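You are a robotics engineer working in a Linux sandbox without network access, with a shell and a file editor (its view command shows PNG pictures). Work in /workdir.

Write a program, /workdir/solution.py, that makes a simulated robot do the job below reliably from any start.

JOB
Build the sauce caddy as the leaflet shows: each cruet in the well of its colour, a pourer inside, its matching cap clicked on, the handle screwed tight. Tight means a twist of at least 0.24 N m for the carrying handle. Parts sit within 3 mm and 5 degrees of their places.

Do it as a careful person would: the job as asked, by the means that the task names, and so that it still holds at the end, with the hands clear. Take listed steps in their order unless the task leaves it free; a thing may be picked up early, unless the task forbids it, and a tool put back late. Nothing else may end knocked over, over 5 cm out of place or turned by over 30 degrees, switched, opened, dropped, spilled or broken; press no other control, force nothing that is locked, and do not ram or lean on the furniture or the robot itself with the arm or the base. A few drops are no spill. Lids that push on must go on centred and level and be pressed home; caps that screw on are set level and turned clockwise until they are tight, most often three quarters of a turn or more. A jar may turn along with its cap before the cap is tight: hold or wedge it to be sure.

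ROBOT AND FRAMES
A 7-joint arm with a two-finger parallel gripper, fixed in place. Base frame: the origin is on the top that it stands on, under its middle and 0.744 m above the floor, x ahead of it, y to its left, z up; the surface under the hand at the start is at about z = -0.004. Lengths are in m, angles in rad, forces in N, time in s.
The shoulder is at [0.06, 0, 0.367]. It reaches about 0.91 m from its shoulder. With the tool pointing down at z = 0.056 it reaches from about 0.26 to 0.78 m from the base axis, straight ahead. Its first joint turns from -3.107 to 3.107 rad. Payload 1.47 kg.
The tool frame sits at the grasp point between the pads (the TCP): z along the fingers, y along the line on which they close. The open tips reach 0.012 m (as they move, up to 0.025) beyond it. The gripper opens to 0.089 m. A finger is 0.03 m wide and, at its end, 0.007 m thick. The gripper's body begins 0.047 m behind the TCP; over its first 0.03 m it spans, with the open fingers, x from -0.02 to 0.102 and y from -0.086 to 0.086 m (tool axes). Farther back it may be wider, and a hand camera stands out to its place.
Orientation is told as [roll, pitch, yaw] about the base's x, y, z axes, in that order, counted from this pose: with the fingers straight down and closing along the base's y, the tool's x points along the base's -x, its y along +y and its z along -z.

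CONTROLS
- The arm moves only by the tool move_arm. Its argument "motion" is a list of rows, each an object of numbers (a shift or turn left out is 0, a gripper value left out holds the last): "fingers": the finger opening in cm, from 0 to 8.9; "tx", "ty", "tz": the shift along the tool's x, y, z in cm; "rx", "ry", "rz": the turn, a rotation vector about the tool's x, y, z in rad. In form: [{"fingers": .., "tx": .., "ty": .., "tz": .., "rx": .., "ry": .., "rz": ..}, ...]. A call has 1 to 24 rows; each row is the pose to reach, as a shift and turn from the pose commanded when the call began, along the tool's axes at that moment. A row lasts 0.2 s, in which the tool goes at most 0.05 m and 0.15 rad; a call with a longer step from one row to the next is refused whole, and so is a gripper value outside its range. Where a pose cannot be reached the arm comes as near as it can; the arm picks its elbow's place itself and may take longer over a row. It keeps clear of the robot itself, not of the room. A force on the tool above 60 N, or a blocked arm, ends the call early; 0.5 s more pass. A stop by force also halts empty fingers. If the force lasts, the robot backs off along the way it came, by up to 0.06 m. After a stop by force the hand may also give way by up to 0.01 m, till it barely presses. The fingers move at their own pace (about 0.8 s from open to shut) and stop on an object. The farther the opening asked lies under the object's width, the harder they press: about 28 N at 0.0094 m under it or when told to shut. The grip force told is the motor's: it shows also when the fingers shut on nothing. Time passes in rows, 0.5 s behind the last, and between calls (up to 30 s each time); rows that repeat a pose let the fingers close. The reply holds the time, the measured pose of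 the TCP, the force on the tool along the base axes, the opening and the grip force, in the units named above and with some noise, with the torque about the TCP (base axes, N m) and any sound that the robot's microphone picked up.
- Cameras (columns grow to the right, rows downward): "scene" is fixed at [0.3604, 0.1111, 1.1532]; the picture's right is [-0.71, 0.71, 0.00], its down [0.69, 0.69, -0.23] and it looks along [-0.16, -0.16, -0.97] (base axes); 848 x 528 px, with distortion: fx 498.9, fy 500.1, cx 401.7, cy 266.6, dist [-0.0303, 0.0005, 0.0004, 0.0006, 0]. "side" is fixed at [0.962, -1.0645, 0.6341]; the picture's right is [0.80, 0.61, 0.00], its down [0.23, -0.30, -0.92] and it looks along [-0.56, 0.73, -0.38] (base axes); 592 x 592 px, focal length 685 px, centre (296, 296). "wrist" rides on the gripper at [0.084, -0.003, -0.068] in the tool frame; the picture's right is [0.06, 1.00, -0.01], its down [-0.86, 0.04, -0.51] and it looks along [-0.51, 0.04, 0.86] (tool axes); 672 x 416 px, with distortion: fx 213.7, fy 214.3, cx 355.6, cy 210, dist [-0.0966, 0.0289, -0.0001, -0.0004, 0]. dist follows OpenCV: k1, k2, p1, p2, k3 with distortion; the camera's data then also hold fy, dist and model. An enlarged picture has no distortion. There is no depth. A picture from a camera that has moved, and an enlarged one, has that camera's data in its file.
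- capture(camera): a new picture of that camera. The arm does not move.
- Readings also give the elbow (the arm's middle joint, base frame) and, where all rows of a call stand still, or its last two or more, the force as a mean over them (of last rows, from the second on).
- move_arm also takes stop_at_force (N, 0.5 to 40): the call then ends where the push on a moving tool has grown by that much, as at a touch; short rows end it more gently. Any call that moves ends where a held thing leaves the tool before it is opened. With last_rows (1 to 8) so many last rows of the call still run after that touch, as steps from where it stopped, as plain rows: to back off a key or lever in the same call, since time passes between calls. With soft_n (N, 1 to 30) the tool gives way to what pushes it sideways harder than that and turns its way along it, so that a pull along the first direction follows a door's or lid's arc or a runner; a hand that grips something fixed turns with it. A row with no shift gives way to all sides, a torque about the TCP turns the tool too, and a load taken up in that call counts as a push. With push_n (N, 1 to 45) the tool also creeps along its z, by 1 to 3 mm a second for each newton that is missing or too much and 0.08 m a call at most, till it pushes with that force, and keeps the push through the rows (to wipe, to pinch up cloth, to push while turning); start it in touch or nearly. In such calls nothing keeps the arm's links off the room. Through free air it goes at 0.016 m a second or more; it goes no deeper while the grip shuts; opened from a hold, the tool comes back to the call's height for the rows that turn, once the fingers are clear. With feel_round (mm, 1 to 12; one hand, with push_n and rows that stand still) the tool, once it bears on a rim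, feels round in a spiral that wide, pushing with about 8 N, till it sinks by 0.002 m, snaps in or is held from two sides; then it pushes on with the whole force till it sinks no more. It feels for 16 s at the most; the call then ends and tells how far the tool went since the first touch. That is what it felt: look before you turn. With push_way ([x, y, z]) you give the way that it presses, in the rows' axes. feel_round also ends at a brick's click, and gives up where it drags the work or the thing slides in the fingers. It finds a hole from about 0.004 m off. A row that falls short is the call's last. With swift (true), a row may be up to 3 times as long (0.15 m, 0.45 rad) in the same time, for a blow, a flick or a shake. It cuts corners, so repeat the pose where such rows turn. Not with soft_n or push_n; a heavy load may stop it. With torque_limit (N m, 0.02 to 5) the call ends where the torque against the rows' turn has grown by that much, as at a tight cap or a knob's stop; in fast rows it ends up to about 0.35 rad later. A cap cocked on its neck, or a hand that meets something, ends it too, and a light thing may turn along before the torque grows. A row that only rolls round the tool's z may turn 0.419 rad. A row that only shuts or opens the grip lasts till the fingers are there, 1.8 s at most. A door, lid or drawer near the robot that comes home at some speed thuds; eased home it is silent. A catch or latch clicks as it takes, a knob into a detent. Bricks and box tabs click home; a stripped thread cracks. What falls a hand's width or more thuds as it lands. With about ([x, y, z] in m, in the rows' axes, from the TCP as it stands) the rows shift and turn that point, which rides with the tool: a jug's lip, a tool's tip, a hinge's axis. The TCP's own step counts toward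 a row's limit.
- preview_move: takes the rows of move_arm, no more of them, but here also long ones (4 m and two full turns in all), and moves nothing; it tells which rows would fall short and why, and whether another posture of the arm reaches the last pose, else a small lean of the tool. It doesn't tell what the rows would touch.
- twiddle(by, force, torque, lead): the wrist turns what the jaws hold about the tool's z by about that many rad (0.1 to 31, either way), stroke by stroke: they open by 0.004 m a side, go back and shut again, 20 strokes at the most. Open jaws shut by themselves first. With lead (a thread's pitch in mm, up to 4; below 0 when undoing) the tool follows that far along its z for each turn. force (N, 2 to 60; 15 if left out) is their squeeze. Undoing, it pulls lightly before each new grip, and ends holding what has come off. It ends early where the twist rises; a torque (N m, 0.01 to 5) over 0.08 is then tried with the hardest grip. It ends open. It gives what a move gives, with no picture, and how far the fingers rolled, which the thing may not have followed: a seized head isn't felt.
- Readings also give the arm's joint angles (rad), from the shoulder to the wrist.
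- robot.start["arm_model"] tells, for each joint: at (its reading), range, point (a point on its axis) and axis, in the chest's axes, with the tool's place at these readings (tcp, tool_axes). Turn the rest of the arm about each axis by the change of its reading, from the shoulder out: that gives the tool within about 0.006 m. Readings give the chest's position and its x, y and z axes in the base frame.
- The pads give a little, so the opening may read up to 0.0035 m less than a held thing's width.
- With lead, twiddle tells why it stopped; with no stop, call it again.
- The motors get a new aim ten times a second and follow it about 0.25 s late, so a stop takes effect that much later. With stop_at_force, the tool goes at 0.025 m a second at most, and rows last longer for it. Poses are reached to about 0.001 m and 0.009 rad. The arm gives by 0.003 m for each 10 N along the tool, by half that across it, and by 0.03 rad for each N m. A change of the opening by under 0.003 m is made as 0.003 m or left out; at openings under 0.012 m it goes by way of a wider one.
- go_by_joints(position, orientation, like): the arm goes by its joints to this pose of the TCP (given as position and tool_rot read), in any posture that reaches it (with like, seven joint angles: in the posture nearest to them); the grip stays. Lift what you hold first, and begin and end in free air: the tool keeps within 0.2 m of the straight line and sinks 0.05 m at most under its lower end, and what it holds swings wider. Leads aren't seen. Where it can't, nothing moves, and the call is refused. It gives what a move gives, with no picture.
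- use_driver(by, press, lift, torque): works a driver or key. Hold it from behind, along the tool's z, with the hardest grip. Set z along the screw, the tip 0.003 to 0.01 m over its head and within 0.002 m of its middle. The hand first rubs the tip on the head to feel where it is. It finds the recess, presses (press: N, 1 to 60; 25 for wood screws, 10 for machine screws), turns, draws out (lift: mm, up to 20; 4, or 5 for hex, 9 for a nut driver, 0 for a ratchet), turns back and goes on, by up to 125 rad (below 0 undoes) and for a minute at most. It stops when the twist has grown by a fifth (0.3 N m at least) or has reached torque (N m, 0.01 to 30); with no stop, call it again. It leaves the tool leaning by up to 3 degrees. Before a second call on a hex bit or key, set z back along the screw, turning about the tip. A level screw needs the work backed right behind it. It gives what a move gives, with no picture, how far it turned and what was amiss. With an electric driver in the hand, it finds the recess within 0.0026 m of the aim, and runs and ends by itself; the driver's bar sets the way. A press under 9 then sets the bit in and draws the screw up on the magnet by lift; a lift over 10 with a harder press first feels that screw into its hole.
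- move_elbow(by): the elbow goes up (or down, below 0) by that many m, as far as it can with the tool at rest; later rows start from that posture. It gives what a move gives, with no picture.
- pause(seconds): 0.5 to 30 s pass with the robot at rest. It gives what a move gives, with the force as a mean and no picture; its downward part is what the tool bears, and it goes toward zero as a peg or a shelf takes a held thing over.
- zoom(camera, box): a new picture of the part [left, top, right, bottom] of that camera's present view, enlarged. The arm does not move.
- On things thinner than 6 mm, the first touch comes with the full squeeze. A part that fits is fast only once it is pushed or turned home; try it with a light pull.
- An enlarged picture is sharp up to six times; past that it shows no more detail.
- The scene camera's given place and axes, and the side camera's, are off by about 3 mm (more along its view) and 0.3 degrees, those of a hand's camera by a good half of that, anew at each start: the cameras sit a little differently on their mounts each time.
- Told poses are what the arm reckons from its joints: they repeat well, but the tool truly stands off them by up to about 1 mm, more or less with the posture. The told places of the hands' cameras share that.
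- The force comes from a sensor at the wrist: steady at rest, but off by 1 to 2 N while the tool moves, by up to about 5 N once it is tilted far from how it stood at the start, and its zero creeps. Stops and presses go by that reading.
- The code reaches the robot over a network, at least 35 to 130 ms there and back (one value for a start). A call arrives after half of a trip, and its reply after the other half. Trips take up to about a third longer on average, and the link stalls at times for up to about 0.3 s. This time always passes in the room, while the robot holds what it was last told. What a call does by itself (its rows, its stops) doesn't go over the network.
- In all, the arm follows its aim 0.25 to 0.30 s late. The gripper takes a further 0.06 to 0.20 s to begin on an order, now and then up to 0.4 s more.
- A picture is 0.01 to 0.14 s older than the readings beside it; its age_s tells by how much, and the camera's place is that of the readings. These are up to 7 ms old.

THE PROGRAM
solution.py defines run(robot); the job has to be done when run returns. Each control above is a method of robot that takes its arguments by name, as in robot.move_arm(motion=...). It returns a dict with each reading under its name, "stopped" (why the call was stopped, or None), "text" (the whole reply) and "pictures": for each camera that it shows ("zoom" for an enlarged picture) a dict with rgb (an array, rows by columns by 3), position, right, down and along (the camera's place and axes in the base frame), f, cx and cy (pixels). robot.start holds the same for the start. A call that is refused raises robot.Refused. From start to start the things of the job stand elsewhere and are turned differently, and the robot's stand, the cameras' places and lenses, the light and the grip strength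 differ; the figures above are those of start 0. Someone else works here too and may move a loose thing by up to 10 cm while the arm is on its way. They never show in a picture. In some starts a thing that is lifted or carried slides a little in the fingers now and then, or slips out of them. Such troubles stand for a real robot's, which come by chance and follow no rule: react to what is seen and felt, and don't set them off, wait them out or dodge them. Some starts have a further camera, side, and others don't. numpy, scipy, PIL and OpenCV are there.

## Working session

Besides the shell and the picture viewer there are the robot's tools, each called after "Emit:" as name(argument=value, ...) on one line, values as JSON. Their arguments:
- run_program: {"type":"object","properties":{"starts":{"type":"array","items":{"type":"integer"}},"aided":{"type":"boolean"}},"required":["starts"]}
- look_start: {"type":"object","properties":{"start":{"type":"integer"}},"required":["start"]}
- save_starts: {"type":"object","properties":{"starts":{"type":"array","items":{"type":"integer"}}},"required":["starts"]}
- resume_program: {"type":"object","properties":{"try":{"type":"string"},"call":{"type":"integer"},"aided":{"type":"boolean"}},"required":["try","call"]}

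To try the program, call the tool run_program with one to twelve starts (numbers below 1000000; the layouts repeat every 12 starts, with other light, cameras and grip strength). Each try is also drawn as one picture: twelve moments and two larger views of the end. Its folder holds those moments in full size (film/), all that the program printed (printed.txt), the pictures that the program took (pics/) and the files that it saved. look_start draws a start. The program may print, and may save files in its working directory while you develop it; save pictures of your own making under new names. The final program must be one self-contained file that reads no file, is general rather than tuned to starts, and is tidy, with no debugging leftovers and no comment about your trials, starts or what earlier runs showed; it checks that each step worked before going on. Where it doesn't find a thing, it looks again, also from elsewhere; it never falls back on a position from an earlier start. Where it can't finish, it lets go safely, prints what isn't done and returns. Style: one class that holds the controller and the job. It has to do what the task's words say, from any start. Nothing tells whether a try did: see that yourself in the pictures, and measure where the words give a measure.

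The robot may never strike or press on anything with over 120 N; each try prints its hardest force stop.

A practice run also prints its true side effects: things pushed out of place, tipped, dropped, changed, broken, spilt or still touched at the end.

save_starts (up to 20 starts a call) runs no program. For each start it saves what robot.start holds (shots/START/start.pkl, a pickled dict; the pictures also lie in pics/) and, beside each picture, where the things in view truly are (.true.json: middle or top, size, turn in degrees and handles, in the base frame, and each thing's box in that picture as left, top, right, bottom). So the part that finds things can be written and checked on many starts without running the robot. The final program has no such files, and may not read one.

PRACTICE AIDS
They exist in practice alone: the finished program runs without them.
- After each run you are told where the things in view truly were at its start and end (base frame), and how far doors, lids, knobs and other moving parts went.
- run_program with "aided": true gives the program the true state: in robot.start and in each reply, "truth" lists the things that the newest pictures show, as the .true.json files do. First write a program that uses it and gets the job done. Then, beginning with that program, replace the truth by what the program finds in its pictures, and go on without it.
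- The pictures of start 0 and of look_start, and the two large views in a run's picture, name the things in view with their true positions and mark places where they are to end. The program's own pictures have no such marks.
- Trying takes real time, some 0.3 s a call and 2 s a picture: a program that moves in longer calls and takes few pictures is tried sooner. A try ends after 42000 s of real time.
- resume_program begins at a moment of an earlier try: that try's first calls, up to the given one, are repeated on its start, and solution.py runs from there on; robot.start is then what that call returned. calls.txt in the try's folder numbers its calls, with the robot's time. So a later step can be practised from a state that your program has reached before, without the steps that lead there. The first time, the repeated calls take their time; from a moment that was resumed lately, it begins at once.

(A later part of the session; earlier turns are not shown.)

```bash
cd /workdir && ls && wc -l src/* && cat dev/build.sh && ls runs 2>/dev/null | tail -5
```

```text
dev
pics
runs
shots
solution.py
src
start0
  125 src/10_head.py
  352 src/20_arm.py
  428 src/30_vision.py
  158 src/40_survey.py
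  526 src/50_job.py
 1589 total
#!/bin/bash
# build.sh [final]
cd /workdir
python3 - "$1" <<'P'
import sys,glob
s='\n'.join(open(f).read().rstrip('\n')+'\n' for f in sorted(glob.glob('src/*.py')))
open('dev/clean.py','w').write(s)
if sys.argv[1]=='final': s=''.join(l for l in s.splitlines(True) if 'self.log(' not in l)
if sys.argv[1]!='final': s+=open('dev/trace.py').read()
if sys.argv[1] not in('','final'): s+=open(sys.argv[1]).read()
open('solution.py','w').write(s); compile(s,'solution.py','exec'); print(len(s.split('\n')),'lines')
P
028_start180
028_start182
028_start183
028_start187
028_start191
```

```bash
cd /workdir && cat src/10_head.py src/20_arm.py
```

```text
"""Builds the sauce caddy: sleeve, cruets, guard, handle, pourers and caps, in the leaflet's order.

Every part is a set of turned solids whose edges are fitted to enlarged pictures of the wrist
camera. Poses are 4 x 4 matrices in the base frame; a part's origin is the middle of its foot.
"""
import itertools
import re
from types import SimpleNamespace

import cv2
import numpy as np
from scipy import ndimage
from scipy.optimize import linear_sum_assignment
from scipy.spatial import ConvexHull
from scipy.spatial.transform import Rotation

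COLOURS = ("green", "red", "yellow", "black", "white")
FIFTH = 2 * np.pi / 5

# The kit's proportions in mm; its true size is measured. A solid has an outer wall and a bore,
# both as (radius, height) from the foot up, and the circles that show as edges (rims).
WELL_CIRCLE = 58.0
WELLS = [(WELL_CIRCLE * np.cos(k * FIFTH), WELL_CIRCLE * np.sin(k * FIFTH)) for k in range(5)]
SHAPES = {
    "base": [dict(wall=[(88.5, 0), (88.5, 16.8), (87.4, 18.7)], rims=[(87.8, 18.4)]),
             dict(wall=[(4, 18.7), (4, 72.5), (2.8, 74)], rims=[(2.8, 74)])]
            + [dict(at=at, wall=[(26.3, 18.7), (26.3, 25.9)], bore=[(21.8, 18.7), (21.8, 24.6), (23.2, 25.9)],
                    rims=[(26.3, 18.8), (26.3, 25.9), (21.8, 18.8), (21.8, 24.6)]) for at in WELLS],
    "guard": [dict(wall=[(11, 0), (11, 16)], bore=[(4.5, 0), (4.5, 16)], rims=[(10.9, 16), (4.5, 16)])]
             + [dict(at=at, wall=[(26.8, 0), (26.8, 5.1)], bore=[(23, 0), (23, 5.1)],
                     rims=[(26.8, 5.1), (23, 5.1)]) for at in WELLS],
    "sleeve": [dict(wall=[(9, 0), (9, 25.5), (8.5, 26)], bore=[(4.65, 0), (4.65, 24.8), (5.7, 26)],
                    rims=[(9, 0.8), (8.8, 25.8), (4.65, 24.8)])],
    "cruet": [dict(wall=[(20, 0), (21, 1.5), (21, 46.5), (19.9, 50), (11.8, 60), (11.8, 76)],
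                   bore=[(8.2, 20), (8.2, 74.7), (9.4, 76)],
                   rims=[(20.9, 1.4), (11.7, 75.7), (8.2, 74.7)])],
    "pourer": [dict(wall=[(7.7, 0), (7.7, 10), (11.4, 10), (11.4, 18), (4.8, 18), (2.9, 29)],
                    rims=[(7.7, 1), (11.4, 10), (11.4, 18), (4.8, 18), (2.9, 29), (1.4, 29)])],
    "cap": [dict(wall=[(16, 0), (16, 31.5), (14.5, 33)], bore=[(13, 0), (12.3, 1), (12.3, 30)],
                 rims=[(16, 0.3), (12.3, 1), (15.8, 31.7)])],
    "handle": [dict(wall=[(14, 0), (14, 4), (8, 9), (8, 62), (10, 62), (16.8, 70), (16.8, 82), (11.7, 90)],
                    bore=[(5, 0), (4.3, 1), (4.3, 20)], rims=[(14, 0), (14, 4), (10, 62), (11.7, 90)])],
}
# The ways a part can rest on the table: its axis' tilt in degrees, and the height (mm) of its plainest edges.
RESTS = {
    "base": [(0, 24), (0, 49), (0, 93.5), (0, 118)],
    "guard": [(0, 5)],
    "sleeve": [(0, 25.5), (90, 9)],
    "cruet": [(0, 75.3), (90, 21)],
    "pourer": [(0, 18), (68, 10), (90, 11), (128, 8)],
    "cap": [(0, 32), (90, 16), (180, 32.5)],
    "handle": [(87.5, 15), (0, 90), (180, 90)],
}
# Paint against the table beside it: redness, yellowness and lightness, as logarithms of ratios.
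PAINTS = {"green": (-0.4, 0.15, -0.45), "red": (0.65, 0.45, -0.45), "yellow": (0.17, 0.95, -0.15),
          "black": (0.0, 0.05, -0.75), "white": (0.0, 0.07, 0.25)}
# Heights in mm over a part's foot: where it is gripped (and how wide it is there) and how low the fingertips go.
# seat is the height of its foot in the finished caddy; from entry above that it can touch what it goes onto,
# and from guided above it, it may be let go. The fingers then open by spare (m), which is enough to shed
# a light part that clings to a pad. span (m) is how much a picture of it takes in.
HANDLING = {
    "sleeve": SimpleNamespace(grip=17, width=18, tips=8, seat=18, entry=56, guided=25, spare=0.012, span=0.085),
    "cruet": SimpleNamespace(grip=38, width=42, tips=28, seat=18, entry=7, guided=3.5, spare=0.012, span=0.12),
    "guard": SimpleNamespace(grip=12, width=22, tips=6.5, seat=44, entry=30, guided=10, spare=0.012, span=0.2),
    "handle": SimpleNamespace(grip=76, width=32.5, tips=62, seat=60, entry=14, guided=9, spare=0.012, span=0.14),
    "pourer": SimpleNamespace(grip=14, width=22.8, tips=7, seat=84, entry=10, guided=6, spare=0.028, span=0.085),
    "cap": SimpleNamespace(grip=23, width=32, tips=14, seat=86, entry=27, guided=4, spare=0.012, span=0.085),
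}
STEPS = ([("sleeve", None)] + [("cruet", colour) for colour in COLOURS] + [("guard", None), ("handle", None)]
         + [("pourer", colour) for colour in COLOURS] + [("cap", colour) for colour in COLOURS])
# The least score of a fit that is believed.
PLAIN = {"base": 0.38, "guard": 0.55, "sleeve": 0.5, "cruet": 0.45, "pourer": 0.5, "cap": 0.5, "handle": 0.45}
LEAFLET_HEIGHT, LEAFLET_SLOPE = 0.72, np.pi / 3  # as a share of its width, and in rad

SHOULDER, SHOULDER_HEIGHT = np.array([0.06, 0.0]), 0.367
UPPER_ARM, FOREARM, ELBOW_CROOK = 0.298, 0.351, 0.177
SWAY = 0.15  # how far the upper arm may lean back
FINGERS_DOWN = np.diag([-1.0, 1.0, -1.0, 1.0])
UP = np.array([0.0, 0.0, 1.0])
LOOKOUT_HEIGHT = 0.35
WIDEST = 0.089
SIDEWAYS_GIVE = 0.0002  # m for each newton
TWISTS = np.linspace(-2.85, 2.85, 39)
DETOUR = 12.0  # the awkwardness from which it pays to set a part down and grip it anew
GRAZING = 100.0  # the awkwardness of a pose that may just touch something: a last resort
FACET = np.pi / 4  # the handle's head has eight sides
STROKE, WOUND_BACK = 4 * FACET, -2.0
TIGHT = 0.24  # N m
# A finger's stretches: from and to how far behind its tip, and how thick.
FINGER = ((0, 0.017, 0.007), (0.017, 0.04, 0.0115), (0.04, 0.054, 0.018), (0.054, 0.067, 0.028))
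JAWS = ((-0.015, -0.045, -0.047), (0.015, 0.045, 0.025))  # the box that the fingertips sweep as they close
CORNERS = np.array([(x, y, z) for x in (0, 1) for y in (0, 1) for z in (0, 1)])


class CaddyBuilder:
    """The arm's controller, its eyes and the job."""

    def __init__(self, robot):
        self.robot, self.troubles = robot, (RuntimeError, InterruptedError, ValueError, robot.Refused)
        self.parts, self.base, self.wells = [], None, {}
        self.held = self.grip = None
        self.snapped, self.sprung, self.knocks = False, np.zeros(3), 0
        self.read(robot.start)
        self.mount_fix, self.scale, self.table = np.eye(4), 1.0, -0.004
        self.first_view = self.view_of(robot.start["pictures"]["wrist"])
        self.overviews, self.table_tints, self.work_area, self.roomy_places = [], None, None, None
        self.leaflet, self.tried = np.zeros((0, 3)), []

    # ------------------------------------------------------------------ geometry

    @staticmethod
    def frame(shift=(0, 0, 0), turn=(0, 0, 0)):
        pose = np.eye(4)
        pose[:3, :3] = cv2.Rodrigues(np.array(turn, float))[0]
        pose[:3, 3] = shift
        return pose

    @staticmethod
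    def apply(pose, points):
        return np.asarray(points) @ pose[:3, :3].T + pose[:3, 3]

    @staticmethod
    def wrap(angle, period=2 * np.pi):
        return (angle + period / 2) % period - period / 2

    @staticmethod
    def bearing(position):
        return np.arctan2(position[1] - SHOULDER[1], position[0] - SHOULDER[0])

    def tool_pose(self, position, twist, lean=0.0):
        """At twist 0 the camera is on the side away from the robot; a lean above 0 raises the camera."""
        yaw = self.bearing(position) + np.pi - twist
        return self.frame(position, yaw * UP) @ FINGERS_DOWN @ self.frame(turn=(0, lean, 0))

    def stance(self, pose):
        """A tool pose as x, y, z, twist and lean."""
        twist = self.wrap(self.bearing(pose[:3, 3]) + np.pi - np.arctan2(-pose[0, 1], pose[1, 1]))
        return np.array([*pose[:3, 3], twist, np.arctan2(pose[2, 0], -pose[2, 2])])

    @staticmethod
    def wrist_radius(stance):
        """About how far the wrist is from the shoulder, as seen from above."""
        x, y, _, twist, lean = stance
        return np.hypot(x - SHOULDER[0], y - SHOULDER[1]) - 0.25 * np.sin(lean) * np.cos(twist)

    @staticmethod
    def arm_shape(stance):
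        """How far the forearm's end is from the shoulder, and how far the upper arm leans back behind it."""
        x, y, z, twist, lean = stance
        axis = np.array([np.sin(lean) * np.cos(twist), np.sin(lean) * np.sin(twist), -np.cos(lean)])
        wrist = np.array([np.hypot(x - SHOULDER[0], y - SHOULDER[1]), 0 * z, z - SHOULDER_HEIGHT]) - 0.247 * axis
        to_elbow = np.array([-wrist[0], -wrist[1], UPPER_ARM - wrist[2]])
        offset = to_elbow - axis * (to_elbow * axis).sum(0)
        end = wrist + 0.076 * offset / np.linalg.norm(offset, axis=0)
        reach = np.linalg.norm(end, axis=0)
        spread = np.arccos(np.clip((UPPER_ARM ** 2 + reach ** 2 - FOREARM ** 2) / (2 * UPPER_ARM * reach), -1, 1))
        return reach, -UPPER_ARM * np.cos(np.minimum(np.arcsin(end[2] / reach) + spread + ELBOW_CROOK, np.pi))

    def kept_out(self, stances, least_radii=0.0):
        """Stances moved away from the shoulder until the upper arm stays out of the unseen room behind it."""
        outward = np.zeros_like(stances)
        outward[:, :2] = (stances[:, :2] - SHOULDER) / np.linalg.norm(stances[:, :2] - SHOULDER, axis=1)[:, None]
        shifts = np.maximum(least_radii - self.wrist_radius(stances.T), 0) + np.arange(0, 0.3, 0.003)[:, None]
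        options = stances + shifts[..., None] * outward
        return options[(self.arm_shape(options.T)[1] < SWAY).argmax(1), np.arange(len(stances))]

    def raised(self, pose, by):
        return self.frame(by * UP) @ pose

    def backed(self, pose, by):
        return pose @ self.frame(-by * UP)

    # ------------------------------------------------------------------ the arm

    def read(self, reply):
        """Takes in the readings; a part that has left the fingers interrupts whatever was under way."""
        self.reply, self.gap = reply, reply["grip_width"]
        self.joints, self.force = np.array(reply["joint angles"]), np.array(reply["contact_force"])
        self.knocks += "leant on" in reply["text"]
        self.snapped |= bool(re.search(r"heard:.*(snap|click)", reply["text"]))
        turn = Rotation.from_euler("xyz", reply["tool_rot"]).as_rotvec()
        self.tool = self.frame(reply["position"], turn) @ FINGERS_DOWN
        if self.held:
            part = self.held
            part.pose = self.tool @ self.grip
            if self.gap < self.width(part.kind, self.grip) - 0.007:
                self.held, part.lost = None, True
                part.pose = self.resting(part.kind, self.middle(part))
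                raise InterruptedError(f"the {part.kind} slipped out of the fingers")

    def rows(self, poses, opening=None):
        rows, turn = [], np.zeros(3)
        for step in np.linalg.inv(self.tool) @ np.array(poses):
            short = Rotation.from_matrix(step[:3, :3]).as_rotvec()
            long = short * (1 - 2 * np.pi / max(np.linalg.norm(short), 1e-9))
            turn = short if np.linalg.norm(short - turn) < np.pi else long
            values = np.r_[100 * step[:3, 3], turn].round(6).tolist()
            rows.append(dict(zip(("tx", "ty", "tz", "rx", "ry", "rz"), values)))
            if opening is not None:
                rows[-1]["fingers"] = round(100 * float(np.clip(opening, 0, WIDEST)), 3)
        return rows

    def follow(self, poses, opening=None, **options):
        """Moves through the poses, one a row, and tells whether the tool got to the last."""
        for first in range(0, len(poses), 24):
            batch = poses[first:first + 24]
            self.read(self.robot.move_arm(motion=self.rows(batch, opening), **options))
            if self.reply["stopped"] or np.linalg.norm((self.tool - batch[-1])[:3] * [0.1, 0.1, 0.1, 1]) > 0.007:
                return False
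        return True

    def path(self, start, goal, step=0.045):
        """Poses a row apart between two stances.

        The hand stands straight while it twists, which keeps the wrist from flipping over,
        and its line bends to keep the wrist off the shoulder.
        """
        straightened = np.array([1, 1, 1, 1, np.clip(1.5 - 3 * abs(goal[3] - start[3]), 0, 1)])
        stances = np.linspace(start * straightened, goal * straightened, 120)
        radii = np.linspace(self.wrist_radius(start), self.wrist_radius(goal), 120)
        stances = np.vstack([start, self.kept_out(stances, np.minimum(radii, 0.21 + 0.36 * stances[:, 2])),
                             self.kept_out(goal[None])])
        steps = np.diff(stances, axis=0)
        turns = np.hypot(np.diff(self.bearing(stances.T)) - steps[:, 3], steps[:, 4]) / np.clip(3 * step, 0.06, 0.13)
        gone = np.r_[0, np.cumsum(np.maximum(np.linalg.norm(steps[:, :3], axis=1) / step, turns))]
        marks = np.linspace(0, gone[-1], int(gone[-1]) + 2)[1:]
        stances = np.column_stack([np.interp(marks, gone, column) for column in stances.T])
        return [self.tool_pose(stance[:3], *stance[3:]) for stance in stances]

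    def move(self, goal, step=0.045, opening=None, **options):
        return self.follow(self.path(self.stance(self.tool), self.stance(goal), step), opening, **options)

    def go(self, goal, step=0.045, opening=None, **options):
        """A move that has to arrive."""
        if not self.move(goal, step, opening, **options):
            self.follow([self.tool] * 3)
            self.blocked()

    def blocked(self):
        """Interrupts the work, and counts heavily against taking the same way again."""
        self.tried += self.tried[-1:] * 15
        raise InterruptedError("the hand did not get where it was sent")

    def roll(self, by, step=0.4, **options):
        """Turns the hand about its own axis, clockwise as seen from behind it."""
        angles = np.linspace(0, by, int(abs(by) / step) + 2)[1:]
        return self.follow([self.tool @ self.frame(turn=angle * UP) for angle in angles], **options)

    def set_fingers(self, opening):
        self.follow([self.tool], opening)

    def press(self, force):
        """Bears straight down in small steps, until the force is reached or something snaps in or gives way."""
        start = self.tool[:3, 3]
        while self.force[2] < force and not self.snapped and start[2] - self.tool[2, 3] < 0.005:
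            goal = self.frame([*(start - self.tool[:3, 3] + SIDEWAYS_GIVE * self.force)[:2], -0.002]) @ self.tool
            if not self.follow([goal]) or self.sprung[2] < -0.03:
                break
            self.sprung += (goal - self.tool)[:3, 3]

    def ease_off(self):
        """Takes back what the arm has given in pressing, so that it doesn't spring when it comes free."""
        sprung, self.sprung = self.sprung, np.zeros(3)
        if sprung.any():
            self.follow([self.frame(-sprung) @ self.tool])

    def crossing(self, start, goal):
        """The path between two stances; a twist that would sweep far out of the work area is made further in."""
        direct = self.path(start, goal, 0.02)
        corners = self.corners(self.hand_boxes(self.gap))
        out = np.maximum([self.beyond_work_area(self.apply(pose, corners)).max() for pose in direct], 0.03)
        stops = [start, goal]
        if (out - np.maximum(np.minimum.accumulate(out), np.minimum.accumulate(out[::-1])[::-1])).max() > 0.015:
            places = np.linspace((start + goal)[:2] / 2, self.base.pose[:2, 3], 12)
            place = places[(self.beyond_work_area(places) < -0.075).argmax()]
            stops[1:1] = self.kept_out(np.array([[*place, max(start[2], goal[2]), stop[3], 0] for stop in stops]))
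        return [pose for leg in itertools.pairwise(stops) for pose in self.path(*leg, 0.024 if self.held else 0.04)]

    def route(self, goal):
        """Up, across and down, no higher than it takes to pass over what stands in the way."""
        points, boxes, floor = self.obstacles(self.held), np.r_[self.hand_boxes(WIDEST), [JAWS]], 0.105
        if self.held:
            load = self.apply(np.linalg.inv(self.tool), self.surface(self.held))
            boxes = np.r_[self.hand_boxes(self.gap), [[load.min(0), load.max(0)]]]
            floor = 0.02 + max(self.length(part.kind) for part in self.parts[1:] if part.seat is None)
        hanging = -min((self.corners(boxes) @ pose[2, :3]).min() for pose in (self.tool, goal))
        start, goal = self.stance(self.tool), self.stance(goal)
        for height in self.table + hanging + np.arange(min(floor, 0.105), 0.26, 0.015):
            begin, end = self.kept_out(np.array([[x, y, max(height, z), *turn] for x, y, z, *turn in (start, goal)]))
            across = self.crossing(begin, end)
            room = self.clearance(across, boxes, points)
            if room.min() > 0.01 and room[2:-3].min(initial=1) > 0.02:
                break
        return [self.path(start, begin), across, self.path(end, goal)]

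    def reachable(self, poses):
        keep = np.unique(np.linspace(0, len(poses) - 1, 24).round().astype(int))
        reply = self.robot.preview_move(motion=self.rows([poses[k] for k in keep]))
        return not re.search(r"would fall short: row", reply["text"])

    def cruise(self, poses, opening=None, **options):
        """Follows poses through free air, keeping the posture, and tells whether the tool got to the last."""
        stances = np.array([self.stance(pose) for pose in poses]).T
        swing = np.cumsum(abs(np.diff(self.bearing(stances))) + 0.25 * abs(self.wrap(np.diff(stances[3]))))
        marks = np.linspace(0, swing.max(initial=0), int(swing.max(initial=0) / 0.5) + 2)[1:-1]
        for stretch in np.split(np.array(poses), np.unique(np.searchsorted(swing, marks)) + 1):
            start = self.stance(self.tool)
            if not self.follow(stretch, opening, **options):
                self.follow(self.path(self.stance(self.tool), start, 0.02)[:2])
                return False
            self.keep_posture()
        return True

    def travel(self, goal, opening=None):
        """Goes over the work to a pose, feeling its way if something unknown may stand there."""
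        self.unflip()
        up, across, down = self.route(goal)
        care = {"stop_at_force": 12} if self.doubt(goal[None], self.hand_boxes(self.gap))[0] > 3 else {}
        if abs(up[-1] - self.tool).max() > 0.005:
            self.go(up[-1], 0.03)
        if not self.cruise(across, opening, **care):
            self.blocked()
        if abs(down[-1] - across[-1]).max() > 0.005:
            self.go(down[-1], 0.03, **care)

    def get_ready(self):
        """Brings the hand ahead of the robot, high up, with the wrist untwisted."""
        start = self.stance(self.tool)
        start[3] = self.joints[6] + self.wrap(start[3] - self.joints[6])
        high = np.r_[start[:2], LOOKOUT_HEIGHT, start[3:]]
        self.cruise(self.path(start, high) + self.path(high, np.array([0.39, 0, LOOKOUT_HEIGHT, 0, 0])), WIDEST)

    def change_posture(self, like):
        """Takes the posture nearest to some joint angles, with the tool where it is."""
        try:
            self.read(self.robot.go_by_joints(position=list(self.reply["position"]),
                                              orientation=list(self.reply["tool_rot"]), like=list(map(float, like))))
        except self.robot.Refused:
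            pass

    def keep_posture(self):
        """Swings the elbow, which wanders sideways as the hand moves, back over the line to the wrist."""
        swing = np.inf
        while 0.28 < abs(self.joints[2]) < abs(swing) - 0.1:
            swing = self.joints[2]
            self.change_posture(self.joints + np.clip(swing, -0.45, 0.45) * np.array([1, 0, -1, 0, 0, 0, 0]))

    def unflip(self):
        """Turns the wrist back, high over a roomy place, if it has flipped over."""
        if abs(self.joints[4]) > np.pi / 2 and self.joints[5] < -0.2:
            start = self.stance(self.tool)
            high, place = np.r_[start[:2], max(start[2], 0.25), start[3:]], self.roomy_place(start)
            if self.cruise(self.path(start, high) + self.path(high, np.r_[place, LOOKOUT_HEIGHT, start[3], 0])):
                self.change_posture([self.bearing(place), -0.4, 0, 2.4, 0, 1.2, start[3]])

    # ------------------------------------------------------------------ room for the hand

    @staticmethod
    def tip_reach(gap):
        """How far the fingertips, which swing on links, reach beyond the tool's origin."""
        return np.sqrt(0.055 ** 2 - (gap / 2 - 0.0085) ** 2) - 0.03

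    def finger_boxes(self, gap):
        """The fingers with their links, and the palm, as boxes (low and high corner in the tool's frame)."""
        tip = self.tip_reach(gap)
        finger = np.array([[(-0.015, gap / 2, tip - far), (0.015, gap / 2 + thick, tip - near)]
                           for near, far, thick in FINGER])
        return np.sort(np.r_[finger, finger * [1, -1, 1], [[(-0.02, -0.045, -0.085), (0.03, 0.045, -0.047)]]], axis=1)

    def hand_boxes(self, gap):
        """The fingers, followed by the bulky boxes: the outer links, the camera, the gripper's body and the wrist."""
        bulge = 0.054 + 0.36 * gap
        return np.r_[self.finger_boxes(gap),
                     [[(-0.018, -bulge, -0.085), (0.018, bulge, self.tip_reach(gap) - 0.066)],
                      [(0.02, -0.032, -0.11), (0.112, 0.032, -0.044)],
                      [(-0.055, -0.05, -0.17), (0.07, 0.05, -0.072)],
                      [(-0.055, -0.055, -0.3), (0.055, 0.055, -0.17)]]]

    @staticmethod
    def corners(boxes):
        return (boxes[:, :1] + CORNERS * (boxes[:, 1:] - boxes[:, :1])).reshape(-1, 3)

    def surface(self, part):
        """Points spread over a part's outside."""
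        points = []
        for solid in SHAPES[part.kind]:
            wall, (x, y) = np.array(solid["wall"]), solid.get("at", (0, 0))
            between = np.arange(wall[0, 1] + 8, wall[-1, 1], 10)
            for radius, height in [*wall, *zip(np.interp(between, wall[:, 1], wall[:, 0]), between)]:
                angle = np.linspace(0, 2 * np.pi, 6 + int(radius / 2), endpoint=False)
                points.append(np.column_stack([x + radius * np.cos(angle), y + radius * np.sin(angle),
                                               np.full_like(angle, height)]))
        return self.apply(part.pose, np.vstack(points) * self.scale * 1e-3)

    def obstacles(self, but=None):
        return np.vstack([self.leaflet] + [self.surface(part) for part in self.parts if part is not but])

    @staticmethod
    def clearance(poses, boxes, points):
        """For each tool pose, how far the boxes stay from the points (below 0: how deep they cut in)."""
        middles, halves = boxes.mean(1), (boxes[:, 1] - boxes[:, 0]) / 2
        low, high = boxes.min((0, 1)) - 0.04, boxes.max((0, 1)) + 0.04
        least = []
        for pose in poses:
            local = (points - pose[:3, 3]) @ pose[:3, :3]
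            outside = abs(local[((local > low) & (local < high)).all(1), None] - middles) - halves
            distances = np.linalg.norm(np.maximum(outside, 0), axis=2) + np.minimum(outside.max(2), 0)
            least.append(distances.min(initial=0.04))
        return np.array(least)

    def beyond_work_area(self, points):
        return (points[..., :2] @ self.work_area[:, :2].T + self.work_area[:, 2]).max(-1)

    def seen_free(self, points):
        """Which of a (rows, columns, 3) array of points have bare table behind them in some overview."""
        return np.any([self.in_sight(view, points) & (self.sample(view.bare, self.project(view, points)) > 0.5)
                       for view in self.overviews], axis=0)

    def roomy_place(self, near):
        return self.roomy_places[np.linalg.norm(self.roomy_places - near[:2], axis=1).argmin()]

    def doubt(self, poses, boxes):
        """For each tool pose, how far the hand goes where walls or foreign things might stand."""
        corners = self.corners(boxes) @ np.swapaxes(poses[:, :3, :3], 1, 2) + poses[:, None, :3, 3]
        heights, bulky = corners[..., 2] - self.table, np.arange(8 * len(boxes)) >= 8 * len(boxes) - 32
        beyond = self.beyond_work_area(corners)
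        unknown = (beyond > 0) | (np.linalg.norm(corners[..., :2] - SHOULDER, axis=2) < 0.2)
        unseen = ~self.seen_free(corners) & np.where(bulky, heights < 0.2, unknown & (heights < 0.03))
        weights = 0.25 + 3 * unknown * np.maximum(1 - heights / 0.08, 0)
        return ((weights * unseen).sum(1) + 40 * np.maximum(beyond[:, bulky].max(1) - 0.05, 0)
                + np.where((heights < np.where(bulky, 0.008, 0.001)).any(1), np.inf, 0))

    def strain(self, poses):
        """For each tool pose, how much the arm has to fold up, stretch or twist."""
        stances = np.array([self.stance(pose) for pose in poses]).T
        twist, lean = stances[3:]
        reach = self.arm_shape(stances)[0]
        outward = np.sin(lean) * np.cos(twist) - self.wrist_radius(stances)
        folded, stretched, twisted = np.maximum(0.2 - reach, 0), np.maximum(reach - 0.6, 0), abs(twist) - 2.4
        return (60 * folded + 100 * np.maximum(folded - 0.03, 0) + 60 * stretched + 15 * np.maximum(outward, 0)
                + 4 * abs(lean) + 0.05 * abs(twist) + np.where(twisted > 0.5, np.inf, 2 * np.maximum(twisted, 0)))

    def awkwardness(self, poses, opening, part, back):
        """What speaks against each tool pose at a part; back(pose, by) gives the way out of it."""
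        poses, boxes, points = np.array(poses), self.hand_boxes(opening), self.obstacles(part)
        cost = self.doubt(poses, boxes) + self.strain(poses)
        for pose in self.tried:
            cost += self.likeness(poses, pose)
        sway = self.arm_shape(np.array([self.stance(back(pose, 0.04)) for pose in poses]).T)[1]
        cost += np.where(sway > SWAY, np.inf, 60 * np.maximum(sway - SWAY + 0.05, 0))
        possible = np.isfinite(cost)
        room = np.min([self.clearance([back(pose, by) for pose in poses[possible]], boxes, points)
                       for by in (0, 0.03, 0.06, 0.1)], axis=0)
        cost[possible] += np.select([room < -0.003, room < 0.001], [np.inf, GRAZING * (2 - room / 0.001)],
                                    5 * np.maximum(1 - room / 0.02, 0) ** 2)
        return cost

    @staticmethod
    def likeness(poses, pose):
        return np.exp(-(((poses - pose) * [1, 1, 1, 20]) ** 2).sum((1, 2)) / 0.3)

    def best_pose(self, poses, cost, back, hover):
        """The index of the cheapest tool pose that the arm can reach, coming from hover (m) away."""
        self.unflip()
        poses, cost = np.array(poses), np.array(cost)
        for _ in range(25):
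            best = cost.argmin()
            if not np.isfinite(cost[best]):
                break
            over = back(poses[best], hover)
            way = sum(self.route(over), []) + self.path(self.stance(over), self.stance(poses[best]), 0.02)
            if self.reachable(way):
                self.tried.append(poses[best])
                return best
            cost += 1.5 * self.likeness(poses, poses[best])
            cost[best] = np.inf
        return None
```

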